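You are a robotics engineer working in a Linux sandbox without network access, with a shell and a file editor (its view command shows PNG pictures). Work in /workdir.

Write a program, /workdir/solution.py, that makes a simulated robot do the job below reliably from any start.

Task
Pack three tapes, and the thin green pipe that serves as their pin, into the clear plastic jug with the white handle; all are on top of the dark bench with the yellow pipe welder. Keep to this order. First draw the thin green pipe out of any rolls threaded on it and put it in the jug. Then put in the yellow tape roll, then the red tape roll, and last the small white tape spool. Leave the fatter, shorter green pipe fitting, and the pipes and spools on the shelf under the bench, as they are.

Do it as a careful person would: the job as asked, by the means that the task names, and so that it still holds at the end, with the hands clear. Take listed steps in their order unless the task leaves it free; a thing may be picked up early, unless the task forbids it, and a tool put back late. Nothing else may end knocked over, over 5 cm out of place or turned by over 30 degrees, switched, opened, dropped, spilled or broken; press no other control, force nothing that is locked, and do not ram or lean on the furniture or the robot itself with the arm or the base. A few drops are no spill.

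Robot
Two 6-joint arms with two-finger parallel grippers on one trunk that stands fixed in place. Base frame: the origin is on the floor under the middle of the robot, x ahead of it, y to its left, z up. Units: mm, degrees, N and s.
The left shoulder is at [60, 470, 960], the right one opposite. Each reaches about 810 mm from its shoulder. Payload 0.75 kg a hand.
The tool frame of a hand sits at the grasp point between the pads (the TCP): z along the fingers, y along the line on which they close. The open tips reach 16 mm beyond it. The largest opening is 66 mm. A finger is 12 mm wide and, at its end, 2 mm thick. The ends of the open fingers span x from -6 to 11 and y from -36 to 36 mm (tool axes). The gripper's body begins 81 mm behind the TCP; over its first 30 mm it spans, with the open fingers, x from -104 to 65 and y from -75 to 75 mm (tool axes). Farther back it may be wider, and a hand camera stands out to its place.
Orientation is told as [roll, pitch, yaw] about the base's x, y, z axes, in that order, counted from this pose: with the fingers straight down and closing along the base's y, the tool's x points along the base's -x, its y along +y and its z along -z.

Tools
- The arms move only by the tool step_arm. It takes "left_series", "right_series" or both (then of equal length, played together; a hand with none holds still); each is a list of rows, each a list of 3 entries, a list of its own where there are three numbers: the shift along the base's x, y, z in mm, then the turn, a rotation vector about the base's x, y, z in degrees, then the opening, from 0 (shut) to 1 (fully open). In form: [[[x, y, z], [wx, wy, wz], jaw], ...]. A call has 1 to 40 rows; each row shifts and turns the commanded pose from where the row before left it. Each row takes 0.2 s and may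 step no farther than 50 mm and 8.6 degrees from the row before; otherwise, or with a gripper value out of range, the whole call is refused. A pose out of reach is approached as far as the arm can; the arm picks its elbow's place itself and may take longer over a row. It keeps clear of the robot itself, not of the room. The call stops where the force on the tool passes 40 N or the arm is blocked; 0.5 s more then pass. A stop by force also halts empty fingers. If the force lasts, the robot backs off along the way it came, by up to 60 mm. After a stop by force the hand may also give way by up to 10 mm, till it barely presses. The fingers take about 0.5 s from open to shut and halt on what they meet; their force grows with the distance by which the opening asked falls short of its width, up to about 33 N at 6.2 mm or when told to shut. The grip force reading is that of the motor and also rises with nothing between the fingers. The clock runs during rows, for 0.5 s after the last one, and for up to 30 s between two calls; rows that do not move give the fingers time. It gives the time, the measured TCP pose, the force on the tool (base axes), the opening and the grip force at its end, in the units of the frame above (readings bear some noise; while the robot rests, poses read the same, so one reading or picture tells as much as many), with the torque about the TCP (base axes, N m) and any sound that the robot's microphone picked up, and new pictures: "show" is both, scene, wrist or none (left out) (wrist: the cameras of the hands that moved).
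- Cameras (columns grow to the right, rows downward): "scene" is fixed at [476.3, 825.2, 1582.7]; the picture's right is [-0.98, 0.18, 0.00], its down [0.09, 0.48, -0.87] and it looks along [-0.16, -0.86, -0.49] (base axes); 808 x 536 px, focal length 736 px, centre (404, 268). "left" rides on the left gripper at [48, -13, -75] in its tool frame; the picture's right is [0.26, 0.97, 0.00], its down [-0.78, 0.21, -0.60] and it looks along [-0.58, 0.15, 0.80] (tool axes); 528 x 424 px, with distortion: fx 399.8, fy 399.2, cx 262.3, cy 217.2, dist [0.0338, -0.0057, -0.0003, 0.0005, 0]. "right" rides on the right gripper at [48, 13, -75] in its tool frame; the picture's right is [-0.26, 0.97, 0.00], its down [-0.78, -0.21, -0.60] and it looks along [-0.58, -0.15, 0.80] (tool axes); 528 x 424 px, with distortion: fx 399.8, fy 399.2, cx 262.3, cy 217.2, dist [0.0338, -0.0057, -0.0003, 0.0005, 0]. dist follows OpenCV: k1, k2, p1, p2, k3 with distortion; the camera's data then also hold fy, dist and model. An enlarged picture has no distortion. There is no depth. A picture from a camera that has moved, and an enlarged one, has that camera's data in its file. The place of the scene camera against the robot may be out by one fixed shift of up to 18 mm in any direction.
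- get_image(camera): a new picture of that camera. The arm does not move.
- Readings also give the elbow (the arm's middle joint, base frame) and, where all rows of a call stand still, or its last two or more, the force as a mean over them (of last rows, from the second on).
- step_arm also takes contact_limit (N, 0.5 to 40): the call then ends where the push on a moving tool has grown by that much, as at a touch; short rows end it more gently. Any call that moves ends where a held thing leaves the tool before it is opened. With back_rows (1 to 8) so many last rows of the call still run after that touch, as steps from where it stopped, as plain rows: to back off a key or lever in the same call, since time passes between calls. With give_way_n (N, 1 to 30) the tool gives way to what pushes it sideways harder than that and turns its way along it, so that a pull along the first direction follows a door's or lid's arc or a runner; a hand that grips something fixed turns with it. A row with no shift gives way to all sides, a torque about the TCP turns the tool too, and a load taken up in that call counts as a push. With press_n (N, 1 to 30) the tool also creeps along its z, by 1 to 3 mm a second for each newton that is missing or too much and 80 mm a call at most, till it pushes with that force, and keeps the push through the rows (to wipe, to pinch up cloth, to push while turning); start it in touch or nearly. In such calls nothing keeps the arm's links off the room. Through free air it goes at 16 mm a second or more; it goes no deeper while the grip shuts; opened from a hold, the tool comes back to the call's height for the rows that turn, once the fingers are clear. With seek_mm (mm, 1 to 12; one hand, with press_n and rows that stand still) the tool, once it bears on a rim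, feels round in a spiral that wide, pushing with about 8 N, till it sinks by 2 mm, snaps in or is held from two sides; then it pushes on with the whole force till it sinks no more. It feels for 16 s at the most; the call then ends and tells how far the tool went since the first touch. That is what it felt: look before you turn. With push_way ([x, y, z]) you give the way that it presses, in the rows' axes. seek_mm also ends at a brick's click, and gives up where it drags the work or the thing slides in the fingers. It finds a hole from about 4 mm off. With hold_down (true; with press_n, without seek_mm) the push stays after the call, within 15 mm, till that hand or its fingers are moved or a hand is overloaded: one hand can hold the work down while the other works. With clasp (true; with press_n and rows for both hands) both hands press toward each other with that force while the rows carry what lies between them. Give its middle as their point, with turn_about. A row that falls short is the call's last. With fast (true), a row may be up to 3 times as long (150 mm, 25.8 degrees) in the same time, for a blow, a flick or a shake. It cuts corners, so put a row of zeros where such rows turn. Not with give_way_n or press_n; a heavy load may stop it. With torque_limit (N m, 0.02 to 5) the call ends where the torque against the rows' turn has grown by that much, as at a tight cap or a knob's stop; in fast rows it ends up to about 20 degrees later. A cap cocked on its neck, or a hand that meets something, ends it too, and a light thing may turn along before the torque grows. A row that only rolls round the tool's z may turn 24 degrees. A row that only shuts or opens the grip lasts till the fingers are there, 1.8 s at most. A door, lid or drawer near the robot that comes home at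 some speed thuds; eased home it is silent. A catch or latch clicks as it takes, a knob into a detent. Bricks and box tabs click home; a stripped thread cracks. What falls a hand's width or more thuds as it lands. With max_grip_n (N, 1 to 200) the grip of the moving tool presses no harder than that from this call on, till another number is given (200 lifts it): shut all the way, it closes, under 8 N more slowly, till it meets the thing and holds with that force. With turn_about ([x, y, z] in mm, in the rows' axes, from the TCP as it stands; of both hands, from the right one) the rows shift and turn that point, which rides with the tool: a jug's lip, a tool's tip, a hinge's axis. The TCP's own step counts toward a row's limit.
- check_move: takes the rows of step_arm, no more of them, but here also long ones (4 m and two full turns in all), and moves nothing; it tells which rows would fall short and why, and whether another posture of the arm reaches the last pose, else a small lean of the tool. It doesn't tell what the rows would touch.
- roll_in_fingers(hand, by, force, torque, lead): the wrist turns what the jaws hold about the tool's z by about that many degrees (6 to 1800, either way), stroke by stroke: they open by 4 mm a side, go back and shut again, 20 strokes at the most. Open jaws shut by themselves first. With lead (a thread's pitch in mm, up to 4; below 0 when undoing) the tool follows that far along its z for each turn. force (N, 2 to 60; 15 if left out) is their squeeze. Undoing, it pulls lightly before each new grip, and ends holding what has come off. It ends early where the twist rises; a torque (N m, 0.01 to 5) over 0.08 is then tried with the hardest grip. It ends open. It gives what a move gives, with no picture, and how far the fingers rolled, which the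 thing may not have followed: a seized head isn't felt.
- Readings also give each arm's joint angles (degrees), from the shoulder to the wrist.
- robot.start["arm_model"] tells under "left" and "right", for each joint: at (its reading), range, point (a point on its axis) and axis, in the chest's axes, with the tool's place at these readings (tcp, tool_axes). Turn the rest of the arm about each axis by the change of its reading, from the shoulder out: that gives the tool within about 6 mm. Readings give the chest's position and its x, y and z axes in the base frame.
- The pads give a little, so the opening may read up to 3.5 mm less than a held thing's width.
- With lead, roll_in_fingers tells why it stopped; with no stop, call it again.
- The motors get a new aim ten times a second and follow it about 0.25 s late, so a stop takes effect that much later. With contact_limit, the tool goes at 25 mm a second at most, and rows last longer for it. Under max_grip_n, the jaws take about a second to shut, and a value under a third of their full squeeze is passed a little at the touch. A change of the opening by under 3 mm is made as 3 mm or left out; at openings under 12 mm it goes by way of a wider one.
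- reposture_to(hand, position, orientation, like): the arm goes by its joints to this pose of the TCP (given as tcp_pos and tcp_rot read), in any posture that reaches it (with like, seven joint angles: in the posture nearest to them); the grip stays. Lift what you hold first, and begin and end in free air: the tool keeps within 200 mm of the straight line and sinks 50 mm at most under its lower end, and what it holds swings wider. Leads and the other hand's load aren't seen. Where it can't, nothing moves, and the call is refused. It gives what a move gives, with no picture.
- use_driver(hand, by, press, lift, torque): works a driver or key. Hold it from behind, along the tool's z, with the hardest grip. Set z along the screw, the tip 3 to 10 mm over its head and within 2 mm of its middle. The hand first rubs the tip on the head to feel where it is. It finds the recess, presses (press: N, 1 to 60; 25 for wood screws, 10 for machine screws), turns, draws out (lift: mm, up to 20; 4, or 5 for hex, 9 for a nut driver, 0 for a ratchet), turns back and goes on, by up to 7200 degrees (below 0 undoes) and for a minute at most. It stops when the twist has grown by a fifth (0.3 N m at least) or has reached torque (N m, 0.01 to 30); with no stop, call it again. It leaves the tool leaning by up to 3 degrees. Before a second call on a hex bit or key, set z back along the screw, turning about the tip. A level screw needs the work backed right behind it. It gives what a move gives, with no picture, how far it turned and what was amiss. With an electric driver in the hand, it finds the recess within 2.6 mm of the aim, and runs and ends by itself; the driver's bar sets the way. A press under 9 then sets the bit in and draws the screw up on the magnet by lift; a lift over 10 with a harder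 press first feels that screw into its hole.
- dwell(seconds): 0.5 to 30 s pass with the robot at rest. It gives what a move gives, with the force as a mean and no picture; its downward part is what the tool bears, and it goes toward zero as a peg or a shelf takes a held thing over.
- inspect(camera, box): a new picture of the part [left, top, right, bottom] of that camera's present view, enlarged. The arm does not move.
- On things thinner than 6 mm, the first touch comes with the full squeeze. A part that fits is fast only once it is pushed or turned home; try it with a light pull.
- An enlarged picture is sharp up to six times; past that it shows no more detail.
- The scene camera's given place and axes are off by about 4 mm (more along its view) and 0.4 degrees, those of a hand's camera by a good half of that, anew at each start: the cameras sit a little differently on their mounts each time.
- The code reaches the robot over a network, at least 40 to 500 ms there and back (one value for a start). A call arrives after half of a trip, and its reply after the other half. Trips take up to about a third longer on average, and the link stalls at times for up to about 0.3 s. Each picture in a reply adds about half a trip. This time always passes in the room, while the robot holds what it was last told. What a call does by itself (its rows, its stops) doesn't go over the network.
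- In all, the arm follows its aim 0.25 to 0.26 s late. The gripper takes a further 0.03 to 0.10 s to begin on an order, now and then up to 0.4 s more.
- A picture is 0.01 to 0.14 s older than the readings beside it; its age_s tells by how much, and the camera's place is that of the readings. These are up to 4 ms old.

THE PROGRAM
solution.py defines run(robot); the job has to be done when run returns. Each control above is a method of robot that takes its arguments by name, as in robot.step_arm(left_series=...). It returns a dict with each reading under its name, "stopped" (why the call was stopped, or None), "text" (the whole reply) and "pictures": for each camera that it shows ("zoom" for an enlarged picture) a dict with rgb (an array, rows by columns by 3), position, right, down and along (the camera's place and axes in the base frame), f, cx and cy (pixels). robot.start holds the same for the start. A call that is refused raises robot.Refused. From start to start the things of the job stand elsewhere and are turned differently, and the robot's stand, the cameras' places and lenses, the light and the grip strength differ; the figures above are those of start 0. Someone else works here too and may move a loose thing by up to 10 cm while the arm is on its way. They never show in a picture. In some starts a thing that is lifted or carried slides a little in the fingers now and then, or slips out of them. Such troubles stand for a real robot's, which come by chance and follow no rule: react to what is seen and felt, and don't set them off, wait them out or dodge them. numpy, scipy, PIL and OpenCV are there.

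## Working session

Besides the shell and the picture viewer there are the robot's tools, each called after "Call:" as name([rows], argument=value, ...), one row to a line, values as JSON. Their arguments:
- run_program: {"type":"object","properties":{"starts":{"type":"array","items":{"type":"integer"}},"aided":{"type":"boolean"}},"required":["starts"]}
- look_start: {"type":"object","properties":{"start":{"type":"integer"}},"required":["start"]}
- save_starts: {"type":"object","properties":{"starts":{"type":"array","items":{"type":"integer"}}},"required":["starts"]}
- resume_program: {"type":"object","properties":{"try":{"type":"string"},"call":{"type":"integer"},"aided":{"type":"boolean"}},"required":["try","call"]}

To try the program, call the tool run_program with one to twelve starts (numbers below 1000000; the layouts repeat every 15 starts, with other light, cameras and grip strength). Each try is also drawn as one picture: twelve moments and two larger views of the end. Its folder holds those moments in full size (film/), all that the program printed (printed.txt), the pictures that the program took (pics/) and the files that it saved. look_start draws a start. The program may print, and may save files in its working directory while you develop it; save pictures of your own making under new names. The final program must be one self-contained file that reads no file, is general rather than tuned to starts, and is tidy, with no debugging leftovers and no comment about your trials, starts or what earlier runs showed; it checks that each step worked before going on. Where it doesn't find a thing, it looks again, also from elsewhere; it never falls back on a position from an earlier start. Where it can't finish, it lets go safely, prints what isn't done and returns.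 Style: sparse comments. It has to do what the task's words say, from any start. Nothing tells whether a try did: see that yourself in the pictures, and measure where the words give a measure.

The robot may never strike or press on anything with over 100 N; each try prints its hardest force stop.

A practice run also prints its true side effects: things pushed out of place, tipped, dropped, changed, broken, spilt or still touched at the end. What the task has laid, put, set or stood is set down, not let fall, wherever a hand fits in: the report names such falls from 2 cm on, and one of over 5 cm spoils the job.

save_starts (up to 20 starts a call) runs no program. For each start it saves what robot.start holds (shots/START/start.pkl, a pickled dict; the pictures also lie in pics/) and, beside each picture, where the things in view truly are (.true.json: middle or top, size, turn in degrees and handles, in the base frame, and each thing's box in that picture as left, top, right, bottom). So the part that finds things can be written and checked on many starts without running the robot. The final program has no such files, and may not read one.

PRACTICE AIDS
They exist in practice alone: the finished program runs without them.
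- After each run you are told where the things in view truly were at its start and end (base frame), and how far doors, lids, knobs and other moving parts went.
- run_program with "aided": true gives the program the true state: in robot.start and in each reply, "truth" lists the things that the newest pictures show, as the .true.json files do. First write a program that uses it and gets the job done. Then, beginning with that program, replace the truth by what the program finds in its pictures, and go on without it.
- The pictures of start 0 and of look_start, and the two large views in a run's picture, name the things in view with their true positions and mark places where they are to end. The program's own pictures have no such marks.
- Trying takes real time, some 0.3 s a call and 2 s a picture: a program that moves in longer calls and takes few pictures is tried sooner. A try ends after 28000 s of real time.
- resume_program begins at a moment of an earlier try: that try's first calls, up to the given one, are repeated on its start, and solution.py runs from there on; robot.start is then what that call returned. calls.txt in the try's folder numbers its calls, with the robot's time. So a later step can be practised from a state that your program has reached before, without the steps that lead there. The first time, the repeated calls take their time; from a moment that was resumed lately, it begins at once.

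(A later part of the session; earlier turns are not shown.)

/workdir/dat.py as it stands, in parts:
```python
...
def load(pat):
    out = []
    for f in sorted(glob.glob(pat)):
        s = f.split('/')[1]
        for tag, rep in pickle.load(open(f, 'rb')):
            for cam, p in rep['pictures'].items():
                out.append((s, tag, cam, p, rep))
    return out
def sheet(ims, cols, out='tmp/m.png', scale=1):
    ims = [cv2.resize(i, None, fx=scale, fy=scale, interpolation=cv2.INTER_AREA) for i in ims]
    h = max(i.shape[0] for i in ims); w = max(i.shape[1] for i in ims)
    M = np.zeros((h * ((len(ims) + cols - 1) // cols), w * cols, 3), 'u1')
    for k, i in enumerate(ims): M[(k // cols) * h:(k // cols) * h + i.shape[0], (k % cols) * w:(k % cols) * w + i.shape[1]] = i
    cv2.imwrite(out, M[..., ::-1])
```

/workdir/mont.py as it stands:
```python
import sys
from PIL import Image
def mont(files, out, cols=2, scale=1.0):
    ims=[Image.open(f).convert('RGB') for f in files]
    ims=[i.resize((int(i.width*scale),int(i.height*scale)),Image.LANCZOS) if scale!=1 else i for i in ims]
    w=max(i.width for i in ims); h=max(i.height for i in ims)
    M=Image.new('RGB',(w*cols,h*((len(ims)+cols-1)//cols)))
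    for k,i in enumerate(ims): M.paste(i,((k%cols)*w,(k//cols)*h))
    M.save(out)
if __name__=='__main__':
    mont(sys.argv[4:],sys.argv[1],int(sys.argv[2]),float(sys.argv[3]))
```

View /workdir/tmp/m.png

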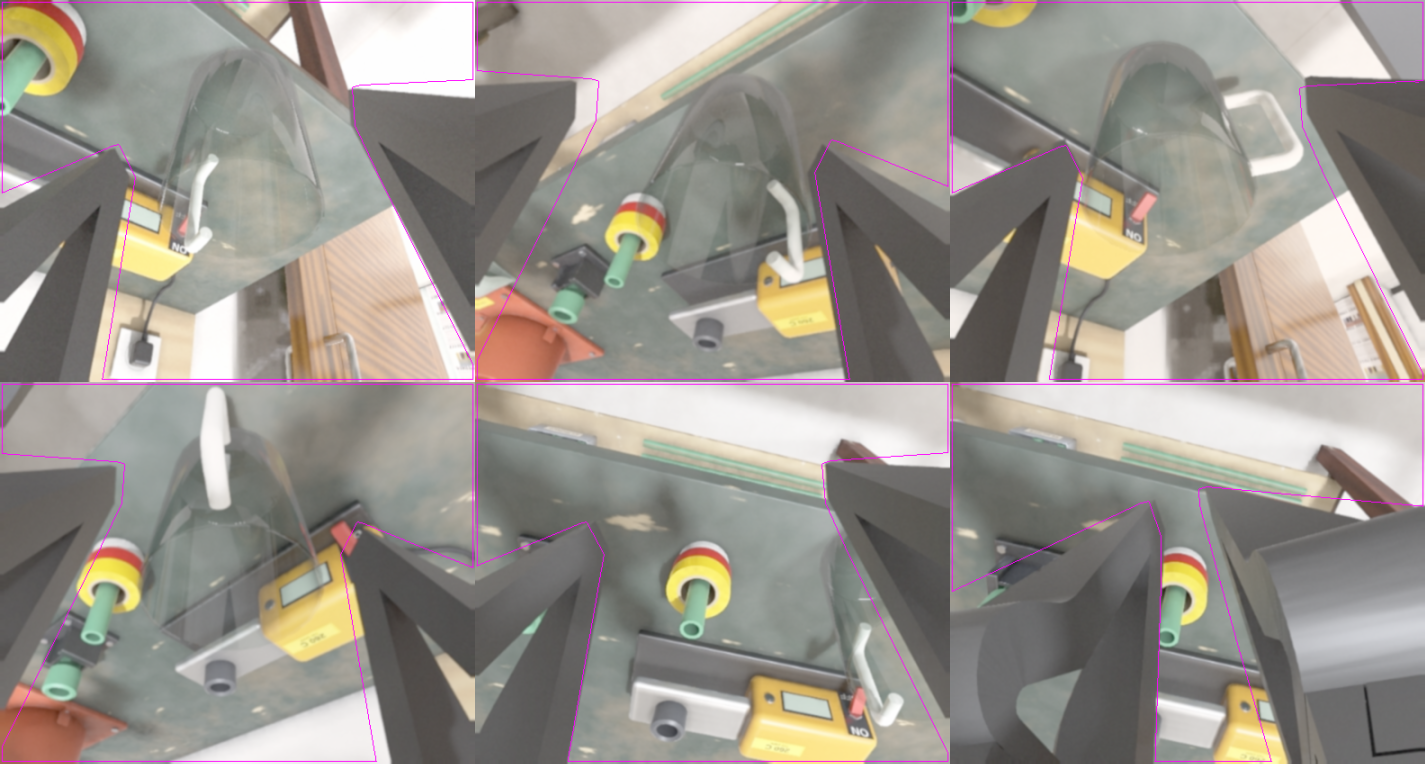

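```bash
cd /workdir && ls && cat src/a_base.py src/b_shapes.py src/c_view.py
```

```text
col.py
dat.py
dev.py
exp1.py
exp2.py
exp3.py
exp4.py
exp5.py
lib0.py
mont.py
ov.py
ov2.py
pics
runs
shots
solution.py
src
start0
t1.py
t2.py
t3.py
tmp
topv.py
import cv2
import numpy as np
from scipy.spatial.transform import Rotation

UP = np.array([0.0, 0.0, 1.0])
FINGERS_DOWN = np.diag([-1.0, 1.0, -1.0])


def unit(v):
    v = np.asarray(v, float)
    return v / np.maximum(np.linalg.norm(v, axis=-1, keepdims=True), 1e-9)


def dot(a, b):
    return (a * b).sum(-1)


def rotation(vector):
    return Rotation.from_rotvec(vector, degrees=True).as_matrix()


def turn_of(R):
    return Rotation.from_matrix(R).as_rotvec(degrees=True)


def level(degrees):
    a = np.radians(degrees)
    return np.stack([np.cos(a), np.sin(a), np.zeros_like(a)], -1)


def heading_of(v):
    return np.degrees(np.arctan2(v[..., 1], v[..., 0]))


def frame_along(z):
    z = unit(z)
    x = unit(np.cross(np.where(abs(z[..., 1:2]) < 0.9, [0, 1, 0], [1, 0, 0]), z))
    return np.stack([x, np.cross(z, x), z], -1)


def ramp(x, zero, one):
    return np.clip((x - zero) / (one - zero), 0, 1)


def grid(*axes):
    return [a.ravel() for a in np.meshgrid(*axes, indexing="ij")]
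class Ring:
    """A roll, spool or pipe: a hollow cylinder about its own z."""

    def __init__(self, colour, radius, hole, height, core=None):
        self.colour, self.radius, self.hole, self.height, self.core = colour, radius, hole, height, core

    def distance(self, q):
        r = np.hypot(q[..., 0], q[..., 1])
        a = np.maximum(r - self.radius, self.hole - r)
        b = abs(q[..., 2]) - self.height / 2
        return np.hypot(np.maximum(a, 0), np.maximum(b, 0)) + np.minimum(np.maximum(a, b), 0)

    def outline(self, eye, step):
        parts = [side_lines(eye, self.radius, self.radius, self.height, step)]
        for end in (-1, 1):
            q, along, out, ds = circle(self.radius, end * self.height / 2, step)
            cap = end * eye[:, None, 2] > self.height / 2
            wall = dot(out, eye[:, None] - q) > 0
            parts.append((q, along, out + end * UP, ds * (cap != wall)))
        if self.core:
            q, along, out, ds = circle(self.core, 0, step)
            face = np.sign(eye[:, None, 2:]) * self.height / 2 * UP
            facing = abs(unit(eye)[:, None, 2]) - self.height / 2 / np.linalg.norm(eye, axis=-1)[:, None]
            parts.append((q + face, along, -out, ds * ramp(facing, 0.1, 0.3)))
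        return join(eye, parts, 0)


class Jug:
    """A clear, slightly conical beaker with a white handle toward its own x."""

    colour, radius, foot, height, wall, floor, tube = "white", 58.0, 52.0, 150.0, 2.0, 4.0, 6.2
    handle = np.array([[58, 0, 54], [84, 0, 54], [91.5, 0, 51], [94.5, 0, 43], [94.5, 0, -23],
                       [91.5, 0, -31], [84, 0, -34], [55, 0, -34]], float)

    def distance(self, q):
        r, z = np.hypot(q[..., 0], q[..., 1]), q[..., 2] + self.height / 2
        a = r - self.foot - (self.radius - self.foot) * np.clip(z / self.height, 0, 1)
        wall = np.hypot(np.maximum(abs(a + self.wall / 2) - self.wall / 2, 0), np.maximum(z - self.height, 0))
        lo, hi = self.handle.min(0) - self.tube, self.handle.max(0) + self.tube
        grip = np.linalg.norm(q - np.clip(q, [self.radius, lo[1], lo[2]], hi), axis=-1)
        return np.minimum(np.minimum(wall, grip), np.maximum(a, z - self.floor))

    def outline(self, eye, step):
        body = [side_lines(eye, self.foot, self.radius, self.height, step),
                circle(self.radius, self.height / 2, step)]
        q, along, out, ds = circle(self.foot, -self.height / 2, step)
        body.append((q, along, out, ds * (dot(out, eye[:, None] - q) > 0)))
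        lengths = np.r_[0, np.cumsum(np.linalg.norm(np.diff(self.handle, axis=0), axis=1))]
        s = np.arange(step / 4, lengths[-1], step / 2)
        line = np.stack([np.interp(s, lengths, c) for c in self.handle.T], -1)
        along = unit(np.gradient(line, axis=0))
        out = unit(np.cross(along, eye[:, None] - line))
        return join(eye, body + [(line + k * self.tube * out, along, k * out, step / 2) for k in (-1, 1)], len(body))


def circle(radius, z, step):
    n = max(8, int(2 * np.pi * radius / step))
    out = level(np.arange(n) * 360 / n)
    return radius * out + z * UP, np.cross(UP, out), out, 2 * np.pi * radius / n


def side_lines(eye, low, high, height, step):
    n = max(2, int(height / step))
    t = np.tile((np.arange(n) + 0.5) / n, 2)
    radius = low + (high - low) * (eye[:, 2] / height + 0.5)
    cosine = radius / np.maximum(np.hypot(eye[:, 0], eye[:, 1]), 1e-6)
    out = level(heading_of(eye)[:, None] + np.degrees(np.arccos(np.clip(cosine, -1, 1)))[:, None] * np.repeat([-1, 1], n))
    q = (low + (high - low) * t)[:, None] * out + (t[:, None] - 0.5) * height * UP
    return q, unit((high - low) * out + height * UP), out, height / n * (cosine < 1)[:, None]


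def join(eye, parts, clear_parts):
    """Outline points, their outward normals across the view, their lengths, and which are of clear plastic."""
    points, normals, lengths, clear = [], [], [], []
    for k, (q, along, out, ds) in enumerate(parts):
        across = np.cross(along, unit(eye[:, None] - q))
        points.append(np.broadcast_to(q, across.shape))
        normals.append(unit(across) * np.sign(dot(across, out))[..., None])
        lengths.append(ds * np.linalg.norm(across, axis=-1))
        clear.append(np.full(across.shape[1], k < clear_parts))
    return np.hstack(points), np.hstack(normals), np.hstack(lengths), np.hstack(clear)


SHAPES = {"pipe": Ring("green", 10, 6.5, 110), "yellow": Ring("yellow", 31, 16, 19, 19),
          "red": Ring("red", 31, 16, 19, 19), "white": Ring("white", 28, 10, 16.5, 12.5), "jug": Jug()}

# A finger's cross-sections in tool axes: z, least x, greatest x, inner and outer face beyond half the opening.
FINGER = np.array([[16, -2, 9, 0, 2], [0, -6.5, 12, 0.5, 9], [-20, -14, 17, 2.5, 17],
                   [-45, -25, 27, 5, 26], [-55, -26, 28, 6, 27], [-73, -19, 19, 6, 27]], float)


def finger_points(opening, sign, heights, across=2):
    z, u, v = grid(heights, np.linspace(0, 1, across), [0, 1])
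    x0, x1, inner, outer = (np.interp(-z, -FINGER[:, 0], c) for c in FINGER.T[1:])
    return np.stack([x0 + u * (x1 - x0), sign * (opening / 2 + inner + v * (outer - inner)), z], -1)
class View:
    """One picture with its colour maps. Poses given to it are in the frame of the readings."""

    def __init__(self, picture):
        rgb = picture["rgb"].astype(np.float32)
        self.f, self.centre = picture["f"], np.array([picture["cx"], picture["cy"]], float)
        if picture.get("dist") is not None:
            K = np.array([[self.f, 0, picture["cx"]], [0, picture["fy"], picture["cy"]], [0, 0, 1]])
            square = K.copy()
            square[1, 1] = self.f
            maps = cv2.initUndistortRectifyMap(K, np.array(picture["dist"]), None, square, rgb.shape[1::-1], cv2.CV_32FC1)
            rgb = cv2.remap(rgb, *maps, cv2.INTER_LINEAR, borderMode=cv2.BORDER_REPLICATE)
        self.eye = np.array(picture["position"], float)
        self.axes = Rotation.from_matrix(np.transpose([picture[k] for k in ("right", "down", "along")])).as_matrix()
        self.rgb = cv2.GaussianBlur(rgb, (0, 0), 0.8)
        hue, sat, val = cv2.split(cv2.cvtColor(self.rgb / 255, cv2.COLOR_RGB2HSV))
        vivid = ramp(val, 0.05, 0.12)
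        self.colour = {
            "yellow": ramp(hue, 31, 41) * ramp(hue, 85, 70) * ramp(sat, 0.33, 0.52) * vivid,
            "red": ramp(abs((hue + 178) % 360 - 180), 18, 10) * ramp(sat, 0.42, 0.62) * vivid,
            "green": ramp(hue, 85, 108) * ramp(hue, 180, 163) * ramp(sat, 0.19, 0.35) * vivid,
            "white": np.log(self.rgb.min(2) + 12) / 0.5}
        self.pale = ramp(sat, 0.42, 0.3)
        self.light = np.log(self.rgb.mean(2) + 25)
        self.open = np.zeros(hue.shape, np.float32)
        self.open[2:-2, 2:-2] = 1

    def project(self, points):
        q = (points - self.eye) @ self.axes
        return self.centre + self.f * q[..., :2] / np.maximum(q[..., 2:], 1)

    def ray(self, uv):
        q = (np.asarray(uv, float) - self.centre) / self.f
        return np.concatenate([q, np.ones_like(q[..., :1])], -1) @ self.axes.T

    def pixel(self, point):
        return max((point - self.eye) @ self.axes[:, 2], 20) / self.f

    def cover(self, points):
        hull = cv2.convexHull(np.clip(self.project(points), -9000, 9000).astype(np.int32))
        cv2.fillConvexPoly(self.open, hull, 0)

    def sample(self, image, points):
        uv = self.project(points).astype(np.float32)
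        flat = np.resize(uv, (-(-uv.size // 2048), 1024, 2))
        values = cv2.remap(image, flat, None, cv2.INTER_LINEAR)
        return values.reshape(-1, *image.shape[2:])[:uv.size // 2].reshape(uv.shape[:-1] + image.shape[2:])

    def colour_step(self, colour, inner, outer):
        step = self.sample(self.colour[colour], inner) - self.sample(self.colour[colour], outer)
        return np.clip(step, 0, 1) * (self.sample(self.pale, inner) if colour == "white" else 1)

    def outline(self, shape, p, R, step):
        q, n, length, clear = shape.outline(np.einsum("nji,nj->ni", R, self.eye - p), step)
        back = R.transpose(0, 2, 1)
        return p[:, None] + q @ back, n @ back, length, clear

    def scores(self, shape, p, R, gap):
        """How well each of many rough poses matches the picture."""
        scores = []
        for k in range(0, len(p), 2000):
            q, n, length, clear = self.outline(shape, p[k:k + 2000], R[k:k + 2000], 9)
            q, n, length = q[:, ~clear], n[:, ~clear], length[:, ~clear]
            seen = length * self.sample(self.open, q + gap * n) * self.sample(self.open, q - gap * n)
            hits = seen * self.colour_step(shape.colour, q - gap * n, q + gap * n)
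            scores.append(hits.sum(1) / (0.6 * seen.sum(1) + 0.4 * length.sum(1) + 1e-6))
        return np.concatenate(scores)

    def edges(self, shape, p, R, span, others):
        """Edge strength along the normals of a shape's outline."""
        pixel = self.pixel(p)
        q, n, length, clear = self.outline(shape, p[None], R[None], max(2.5, 2 * pixel))
        keep = length[0] > 0
        q, n, length, clear = q[0, keep], n[0, keep], length[0, keep], clear[keep]
        hidden = np.zeros(len(q), bool)
        sight = q[:, None] + unit(self.eye - q)[:, None] * np.arange(3, 130, 3.0)[:, None]
        for other, centre, axes in others:
            hidden |= other.distance((sight - centre) @ axes).min(1) < -0.7
        stride = max(0.35 * pixel, span / 40)
        t = np.arange(-np.ceil(span / stride), np.ceil(span / stride) + 1) * stride
        at = q[:, None] + t[:, None] * n[:, None]
        near, far = max(0.8 * pixel, stride) * n[:, None], max(2 * pixel, 0.9) * n[:, None]
        slope = np.linalg.norm(self.sample(self.rgb, at + near) - self.sample(self.rgb, at - near), axis=-1)
        strength = self.colour_step(shape.colour, at - far, at + far) * ramp(slope, 2, 10)
        if clear.any():
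            faint = abs(self.sample(self.light, at + near) - self.sample(self.light, at - near))
            slope[clear] = faint[clear]
            strength[clear] = 0.6 * ramp(faint[clear], 0.008, 0.05)
        peak = np.zeros(slope.shape, bool)
        peak[:, 1:-1] = (slope[:, 1:-1] > slope[:, :-2]) & (slope[:, 1:-1] >= slope[:, 2:])
        free = self.sample(self.open, at + far) * self.sample(self.open, at - far)
        seen = length * ~hidden * free[:, len(t) // 2]
        return q, n, t, strength * peak * free, seen, length, clear

    def fit(self, shape, p, R, others=(), sway=4.0, span=6.0):
        """Refines a pose on the picture's edges; sway is the doubt about its tilt in degrees."""
        start, R0, pixel = p, R, self.pixel(p)
        doubt = np.diag(1 / np.square([40, 40, 40, sway, sway, 30]))
        for width in np.geomspace(max(span, 4 * pixel), max(1.5, 2.5 * pixel), 4):
            q, n, t, strength, seen, length, clear = self.edges(shape, p, R, width, others)
            J = np.hstack([n, np.radians(np.cross(q - p, n))])
            own = np.kron(np.eye(2), R)
            prior, pull = own @ doubt @ own.T, np.r_[start - p, turn_of(R0 @ R.T)]
            change = np.zeros(6)
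            for sigma in np.geomspace(width / 1.5, width / 4, 6):
                like = strength ** 2 * np.exp(-0.5 * ((t - (J @ change)[:, None]) / sigma) ** 2)
                mass = like.sum(1)
                weight = seen / 10 * mass / (mass + 0.15) / (0.25 + 0.25 * pixel ** 2)
                information = J.T @ (weight[:, None] * J)
                change = np.linalg.solve(information + prior, J.T @ (weight * (like @ t) / (mass + 1e-9)) + prior @ pull)
            p, R = p + change[:3], rotation(change[3:]) @ R
        hit = (strength * (abs(t - (J @ change)[:, None]) < max(0.8, 1.2 * pixel))).max(1, initial=0)
        match = [(hit * seen)[part].sum() / (seen[part].sum() + 1e-6) for part in (~clear, clear)]
        shown = [seen[part].sum() / (length[part].sum() + 1e-6) for part in (~clear, clear)]
        return Sighting(p, R, information, match, shown)


class Sighting:
    def __init__(self, p, R, information, match, shown):
        self.p, self.R, self.information, self.match, self.shown = p, R, information, match, shown
```

```bash
cd /workdir && cat lib0.py dev.py dat.py exp3.py exp5.py; ls runs
```

```text
import numpy as np, cv2, pickle, time
from scipy.spatial.transform import Rotation as Rot
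DOWN = np.diag([-1.0, 1.0, -1.0])
SH = {"left": np.array([60, 470, 960.]), "right": np.array([60, -470, 960.])}
def unit(v):
    v = np.asarray(v, float); return v / np.linalg.norm(v)
def rv(v): return Rot.from_rotvec(np.radians(v)).as_matrix()
def vec(R): return np.degrees(Rot.from_matrix(R).as_rotvec())
def ori(head, tilt, spin=0):
    """fingers lean by tilt toward heading head; spin about the fingers"""
    return rv([0, 0, head]) @ rv([0, -tilt, 0]) @ rv([0, 0, spin]) @ DOWN
class Arm:
    def __init__(s, robot, side):
        s.r, s.side, s.jaw = robot, side, 1.0
        s.last = robot.start
    def pose(s):
        l = s.last
        return np.array(l[s.side + "_tcp_pos"]), Rot.from_euler("xyz", l[s.side + "_tcp_rot"], degrees=True).as_matrix() @ DOWN
    def step(s, rows, **kw):
        s.last = s.r.step_arm(**{s.side + "_series": rows}, **kw)
        l = s.last
        log(s.side[0], "t", l["time_s"], l[s.side + "_tcp_pos"], l[s.side + "_tcp_rot"], "F", l[s.side + "_wrist_force"], "w", l[s.side + "_gripper_width"], l[s.side + "_grasp_force"], l["stopped"] or "")
        return l
    def go(s, p, R=None, v=25, w=6, **kw):
        p0, R0 = s.pose()
        d = np.asarray(p, float) - p0
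        a = vec(R @ R0.T) if R is not None else np.zeros(3)
        n = int(max(1, np.ceil(np.linalg.norm(d) / v), np.ceil(np.linalg.norm(a) / w)))
        n = min(n, 40)
        return s.step([[(d / n).tolist(), (a / n).tolist(), s.jaw]] * n, **kw)
    def settle(s, p, R=None, n=2, **kw):
        for _ in range(n): s.go(p, R, **kw)
    def grip(s, mm, **kw):
        s.jaw = float(np.clip(mm / 66, 0, 1))
        return s.step([[[0, 0, 0], [0, 0, 0], s.jaw]] * 2, **kw)
    def head(s, p):
        d = np.asarray(p)[:2] - SH[s.side][:2]
        return np.degrees(np.arctan2(d[1], d[0]))
def things(rep):
    out = {}
    for t in rep["truth"]:
        out.setdefault(t["name"], []).append(t)
    return out
def jug_axis(t):
    a = np.radians(t["yaw"]); return np.array(t["centre"]) - 22 * np.array([np.cos(a), np.sin(a), 0])
_F = open("log.txt", "w")
def log(*a):
    print(*a, file=_F, flush=True)
def show(A):
    log([(t["name"][:6], t["centre"], t.get("tilt")) for t in A.last["truth"] if "tape" in t["name"] or "water" in t["name"] or "jug" in t["name"]])
import glob
for _f in sorted(glob.glob('/workdir/src/[a-c]_*.py')): exec(compile(open(_f).read(), _f, 'exec'))
from dat import load, sheet
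def truth(rep):
    o = {}
    for t in rep['truth']:
        c = np.array(t['centre'])
        if t['name'] == 'plastic jug': o['jug'] = (c - 22 * level(t['yaw']), rotation([0, 0, t['yaw']]))
        if t['name'] == 'short water pipe': o['pipe'] = (c, np.eye(3))
        if t['name'] == 'insulating tape': o['red' if 'yellow' in o else 'yellow'] = (c + [0,0,.4], np.eye(3))
        if t['name'] == 'thread tape': o['white'] = (c, np.eye(3))
    return o
def draw(im, v, shape, p, R, col):
    q, n, l, c = v.outline(shape, p[None], R[None], 4)
    for u in v.project(q[0][l[0] > 0]):
        if abs(u).max() < 3000: cv2.circle(im, (int(round(u[0] * 4)), int(round(u[1] * 4))), 3, col, -1, cv2.LINE_AA, 2)
def reading(rep, side):
    return np.array(rep[side + '_tcp_pos']), Rotation.from_euler('xyz', rep[side + '_tcp_rot'], degrees=True).as_matrix() @ FINGERS_DOWN
def mkview(cam, pic, rep):
    v = View(pic)
    if cam in ('left', 'right'):
        p, R = reading(rep, cam)
        for s in (-1, 1):
            v.cover(p + finger_points(rep[cam + '_gripper_width'], s, FINGER[:5, 0]) @ R.T)
    return v
import pickle, glob, numpy as np, cv2
def load(pat):
    out = []
    for f in sorted(glob.glob(pat)):
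        s = f.split('/')[1]
        for tag, rep in pickle.load(open(f, 'rb')):
            for cam, p in rep['pictures'].items():
                out.append((s, tag, cam, p, rep))
    return out
def sheet(ims, cols, out='tmp/m.png', scale=1):
    ims = [cv2.resize(i, None, fx=scale, fy=scale, interpolation=cv2.INTER_AREA) for i in ims]
    h = max(i.shape[0] for i in ims); w = max(i.shape[1] for i in ims)
    M = np.zeros((h * ((len(ims) + cols - 1) // cols), w * cols, 3), 'u1')
    for k, i in enumerate(ims): M[(k // cols) * h:(k // cols) * h + i.shape[0], (k % cols) * w:(k % cols) * w + i.shape[1]] = i
    cv2.imwrite(out, M[..., ::-1])
def run(robot):
    A = Arm(robot, "right"); B = Arm(robot, "left")
    T = things(robot.start)
    P = np.array(T["short water pipe"][0]["centre"]); J = jug_axis(T["plastic jug"][0])
    h = A.head(P)
    # left fork
    RL = ori(-35, 72)
    z = RL[:, 2]
    tip = np.array([P[0], P[1], 0]) - 12 * z * [1, 1, 0]
    B.go([250, 200, 1150], ori(-40, 40))
    B.go(tip - 80 * z + [0, 0, 1000], RL)
    B.grip(42)
    B.settle(tip - 60 * z * [1, 1, 0] + [0, 0, 945], RL, show="both")
    B.settle(tip + [0, 0, 945], RL, show="both"); show(B)
    R = ori(90, 30, -50)
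    R = rv(np.cross([0, 0, -1], [np.cos(np.radians(100)), np.sin(np.radians(100)), 0]) * 35) @ ori(100, 0)
    A.last = B.last
    A.settle(np.array([P[0], P[1], 960]) - 60 * R[:, 2], R, show="both")
    A.settle([P[0], P[1], 960], R, show="both")
    A.grip(0, show="both"); show(A)
    B.last = A.last
    for k in range(12):
        B.step([[[0, 0, -3], [0, 0, 0], B.jaw]] * 1)
    B.step([[[0, 0, 0], [0, 0, 0], B.jaw]] * 1, show="both"); show(B)
    for k in range(10):
        A.step([[[0, 0, 5], [0, 0, 0], 0]] * 1, show="scene"); show(A); log(A.last["left_tcp_pos"], A.last["left_wrist_force"])
    A.step([[[0, 0, 10], [0, 0, 0], 0]] * 4, show="both"); show(A)
    B.last = A.last
    B.step([[[0, 0, 5], [0, 0, 0], B.jaw]] * 6)
    B.go(tip - 120 * z + [0, 0, 1000], RL)
    B.go([250, 300, 1150], ori(-40, 40), show="both"); show(B)
    A.last = B.last
    A.go([P[0], P[1], 1150], ori(A.head(J), 35))
    A.settle([J[0] + 10, J[1], 1170], ori(A.head(J), 35), show="both"); show(A)
    A.grip(40, show="both"); show(A)
    R = ori(h, 0)
    A.go([P[0], P[1], 1100], R)
    u = np.array([-np.sin(np.radians(h)), np.cos(np.radians(h)), 0])
    A.grip(34, show="both")
    P = np.array(things(A.last)["insulating tape"][0]["centre"])
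    G = P - 24 * u
    A.settle([G[0], G[1], 950], R, show="both")
    A.settle([G[0], G[1], 918], R, show="both")
    A.grip(0, show="both"); show(A)
    A.go([G[0], G[1], 1060], R, show="both")
    G = J - 24 * u
    A.settle([G[0], G[1], 1060], ori(A.head(J), 25), show="both")
    A.settle([G[0], G[1], 1020], ori(A.head(J), 25), show="both"); show(A)
    A.grip(25, show="both"); show(A)
    A.go([G[0], G[1], 1100], ori(A.head(J), 25), show="both")
def run(robot):
    A = Arm(robot, "right")
    s = robot.start["pictures"]["scene"]
    data = []
    P = np.array([330, -150, 1120.])
    v = unit(P + [0, 0, 70] - s["position"]); h = np.degrees(np.arctan2(v[1], v[0])); e = np.degrees(np.arcsin(-v[2]))
    for spin, jaw in [(0, 66), (0, 14), (90, 14), (-90, 14)]:
        A.grip(jaw)
        R = ori(h, -e, spin)
        A.settle(P, R, show="wrist")
        rep = A.last
        d = P + [0, 0, 80] - s["position"]; m = s["f"] / (d @ s["along"]); r = 150
        u, w = s["cx"] + m * d @ s["right"], s["cy"] + m * d @ s["down"]
        box = [int(max(0, u - 1.3 * r * m)), int(max(0, w - r * m)), int(min(807, u + 1.3 * r * m)), int(min(535, w + r * m))]
        z = robot.inspect(camera="scene", box=box)
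        data.append((A.pose(), z["pictures"]["zoom"], rep))
    pickle.dump(data, open("hand.pkl", "wb"))
002_start7
003_start4
004_start19
004_start6
004_start8
005_start8
006_start20
006_start21
006_start22
006_start23
006_start24
006_start25
006_start26
006_start27
007_start5
```

View /workdir/start0/pics/000_scene.png

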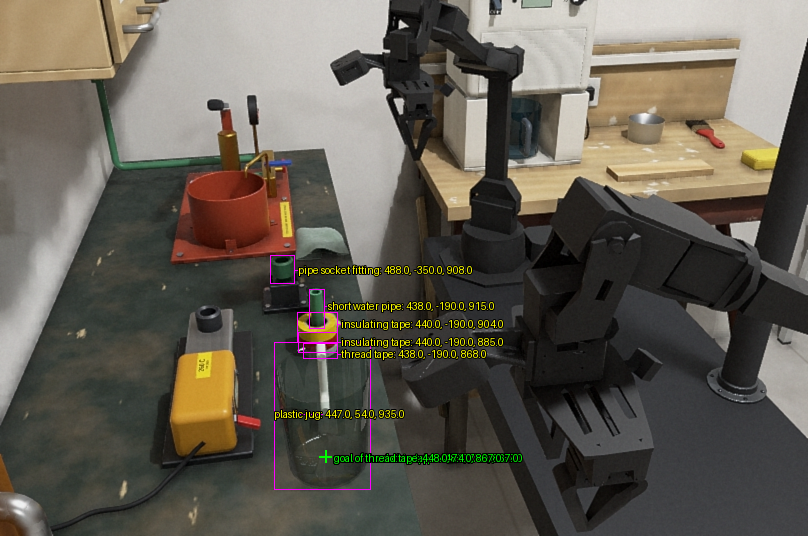

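```bash
cd /workdir && cat shots/0/pics/000_scene.true.json | head -c 3500; ls shots/0 shots/0/pics; python3 - <<'E'
import pickle
d=pickle.load(open('shots/0/start.pkl','rb'))
print(d.keys()); print(d['text'][:1500]); print({k:(v if k!='rgb' else v.shape) for k,v in d['pictures']['right'].items()})
E
python3 mont.py tmp/m.png 4 0.5 shots/{0,1,2,3,4,5,6,7,8,9,10,11,12,13,14,15}/pics/000_scene.png
```

```text
{"time_s": 0.0, "things": [{"name": "short water pipe", "centre": [438.0, -190.0, 915.0], "size": [20.0, 20.0, 110.0], "yaw": -90.0, "tilt": 0, "foot_top_z": [860.0, 970.0], "box": [309, 289, 324, 328]}, {"name": "plastic jug", "centre": [447.0, 54.0, 935.0], "size": [161.0, 117.0, 150.0], "yaw": -93.0, "tilt": 0, "foot_top_z": [860.0, 1010.0], "handles": [[444.0, -18.0, 945.0]], "box": [274, 342, 370, 489]}, {"name": "insulating tape", "centre": [440.0, -190.0, 904.0], "size": [62.0, 62.0, 19.0], "yaw": 90.0, "tilt": 0, "foot_top_z": [895.0, 914.0], "box": [297, 312, 337, 342]}, {"name": "insulating tape", "centre": [440.0, -190.0, 885.0], "size": [62.0, 62.0, 19.0], "yaw": 90.0, "tilt": 0, "foot_top_z": [876.0, 895.0], "box": [298, 332, 337, 352]}, {"name": "thread tape", "centre": [438.0, -190.0, 868.0], "size": [56.0, 56.0, 16.0], "yaw": 90.0, "tilt": 0, "foot_top_z": [860.0, 876.0], "box": [303, 343, 337, 358]}, {"name": "pipe socket fitting", "centre": [488.0, -350.0, 908.0], "size": [40.0, 40.0, 76.0], "yaw": -90.0, "tilt": 0, "foot_top_z": [870.0, 946.0], "box": [270, 255, 294, 283]}]}shots/0:
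pics
start.pkl

shots/0/pics:
000_left.json
000_left.png
000_left.true.json
000_right.json
000_right.png
000_right.true.json
000_scene.json
000_scene.png
000_scene.true.json
dict_keys(['stopped', 'text', 'time_s', 'left_tcp_pos', 'left_tcp_rot', 'left_wrist_force', 'left_moment', 'left_gripper_width', 'left_grasp_force', 'left_joint angles', 'left_elbow', 'right_tcp_pos', 'right_tcp_rot', 'right_wrist_force', 'right_moment', 'right_gripper_width', 'right_grasp_force', 'right_joint angles', 'right_elbow', 'chest position', 'chest axes', 'pictures', 'arm_model'])
time_s: 0.0
left_tcp_pos: [300.8, 470.0, 1194.6]
left_tcp_rot: [0.0, 0.4, -0.1]
left_wrist_force: [-0.2, -0.1, 0.7]
left_moment: [0.0, 0.05, 0.0]
left_gripper_width: 65.9
left_grasp_force: 0.1
left_joint angles: [0.0, -16.5, 0.0, 80.9, 0.0, 116.1, -0.1]
left_elbow: [31.9, 470.2, 1265.1]
right_tcp_pos: [279.7, -218.0, 1197.9]
right_tcp_rot: [-0.4, 0.3, 0.0]
right_wrist_force: [-0.2, -0.3, -0.5]
right_moment: [-0.06, 0.03, -0.01]
right_gripper_width: 65.9
right_grasp_force: 0.0
right_joint angles: [48.9, 2.2, 0.0, 59.9, 0.0, 118.4, 48.9]
right_elbow: [107.0, -416.1, 1256.9]
chest position: [0.0, -0.0, 960.0]
chest axes: [[1.0, 0.0, 0.0], [0.0, 1.0, 0.0], [0.0, 0.0, 1.0]]
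{'position': array([ 232.2, -205.5, 1273.3]), 'right': array([ 0.2558,  0.9666, -0.007 ]), 'down': array([ 0.7787, -0.2018,  0.5941]), 'along': array([ 0.573 , -0.1574, -0.8043]), 'f': 399.8, 'cx': 262.3, 'cy': 217.2, 'fy': 399.2, 'dist': array([ 0.0338, -0.0057, -0.0003,  0.0005,  0.    ]), 'model': 'radial', 'age_s': 0.026, 'rgb': (424, 528, 3)}
```

View /workdir/tmp/m.png

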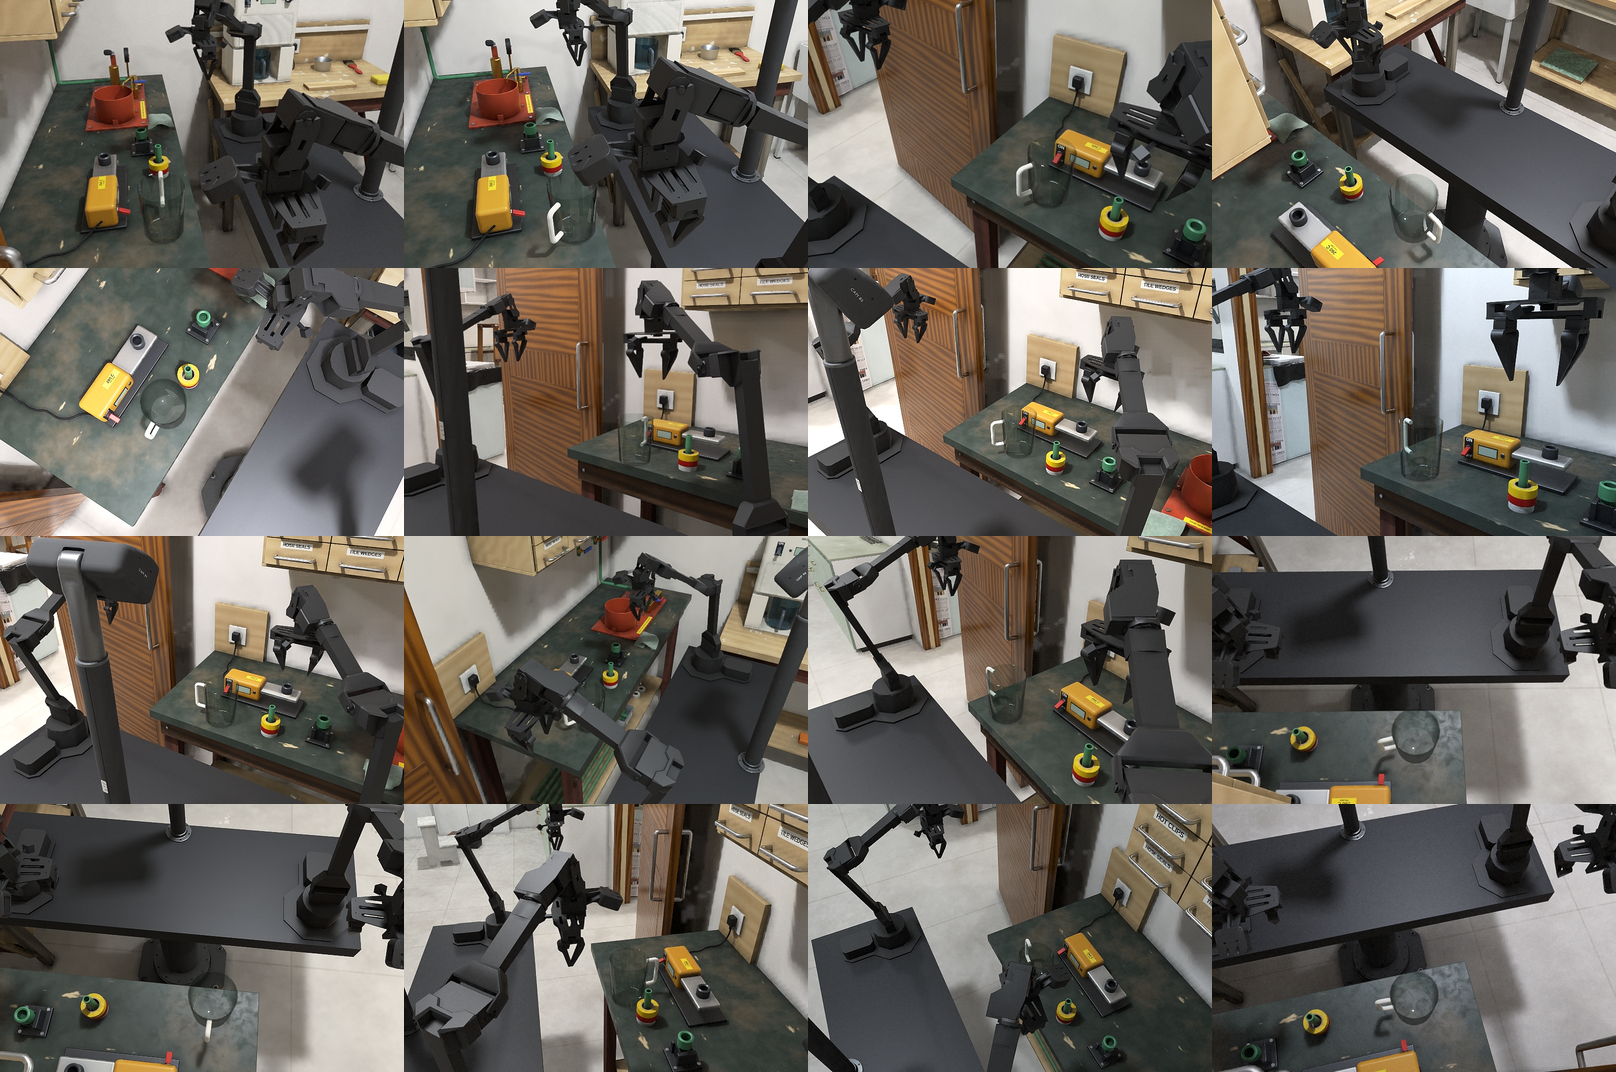

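```bash
cd /workdir && python3 - <<'E'
from dat import *
D=load('runs/006*/data.pkl')
print([(d[1],d[2]) for d in D if d[0]==D[0][0]])
ims=[d[3]['rgb'] for d in D if (d[1]=='start' and d[2]=='right') or d[1]=='edge']
sheet(ims,4,scale=0.75)
import json
for s in range(15):
    t=json.load(open(f'shots/{s}/pics/000_scene.true.json'))['things']
    P=[x for x in t if 'water' in x['name']][0]['centre']; J=[x for x in t if 'jug' in x['name']][0]
    a=np.radians(J['yaw']); c=np.array(J['centre'])-22*np.array([np.cos(a),np.sin(a),0])
    print(s,P[:2],c[:2].round(),J['yaw'],(c-P)[:2].round())
E
```

```text
[('start', 'scene'), ('start', 'right'), ('start', 'left'), ('zjug', 'zoom'), ('zstack', 'zoom'), ('stack', 'right'), ('jug', 'right'), ('edge', 'right'), ('jug', 'left'), ('jug2', 'left')]
0 [438.0, -190.0] [448.  76.] -93.0 [ 10. 266.]
1 [388.0, -140.0] [367. 124.] 48.0 [-21. 264.]
2 [438.0, -140.0] [457.  44.] 156.0 [ 19. 184.]
3 [438.0, -140.0] [404.  58.] 82.0 [-34. 198.]
4 [439.0, -190.0] [439. -77.] 94.0 [ -0. 113.]
5 [488.0, -140.0] [439.  30.] 8.0 [-49. 170.]
6 [338.0, -140.0] [353.  17.] 144.0 [ 15. 157.]
7 [488.0, -140.0] [474. 140.] 66.0 [-14. 280.]
8 [388.0, -140.0] [372.  37.] 95.0 [-16. 177.]
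9 [388.0, -140.0] [365.  95.] 56.0 [-23. 235.]
10 [338.0, -140.0] [321. 174.] 94.0 [-17. 314.]
11 [388.0, -190.0] [400. 117.] -77.0 [ 12. 307.]
12 [439.0, -140.0] [405. 170.] -3.0 [-34. 310.]
13 [489.0, -140.0] [457. -33.] 5.0 [-32. 107.]
14 [488.0, -140.0] [464.  28.] 81.0 [-24. 168.]
```

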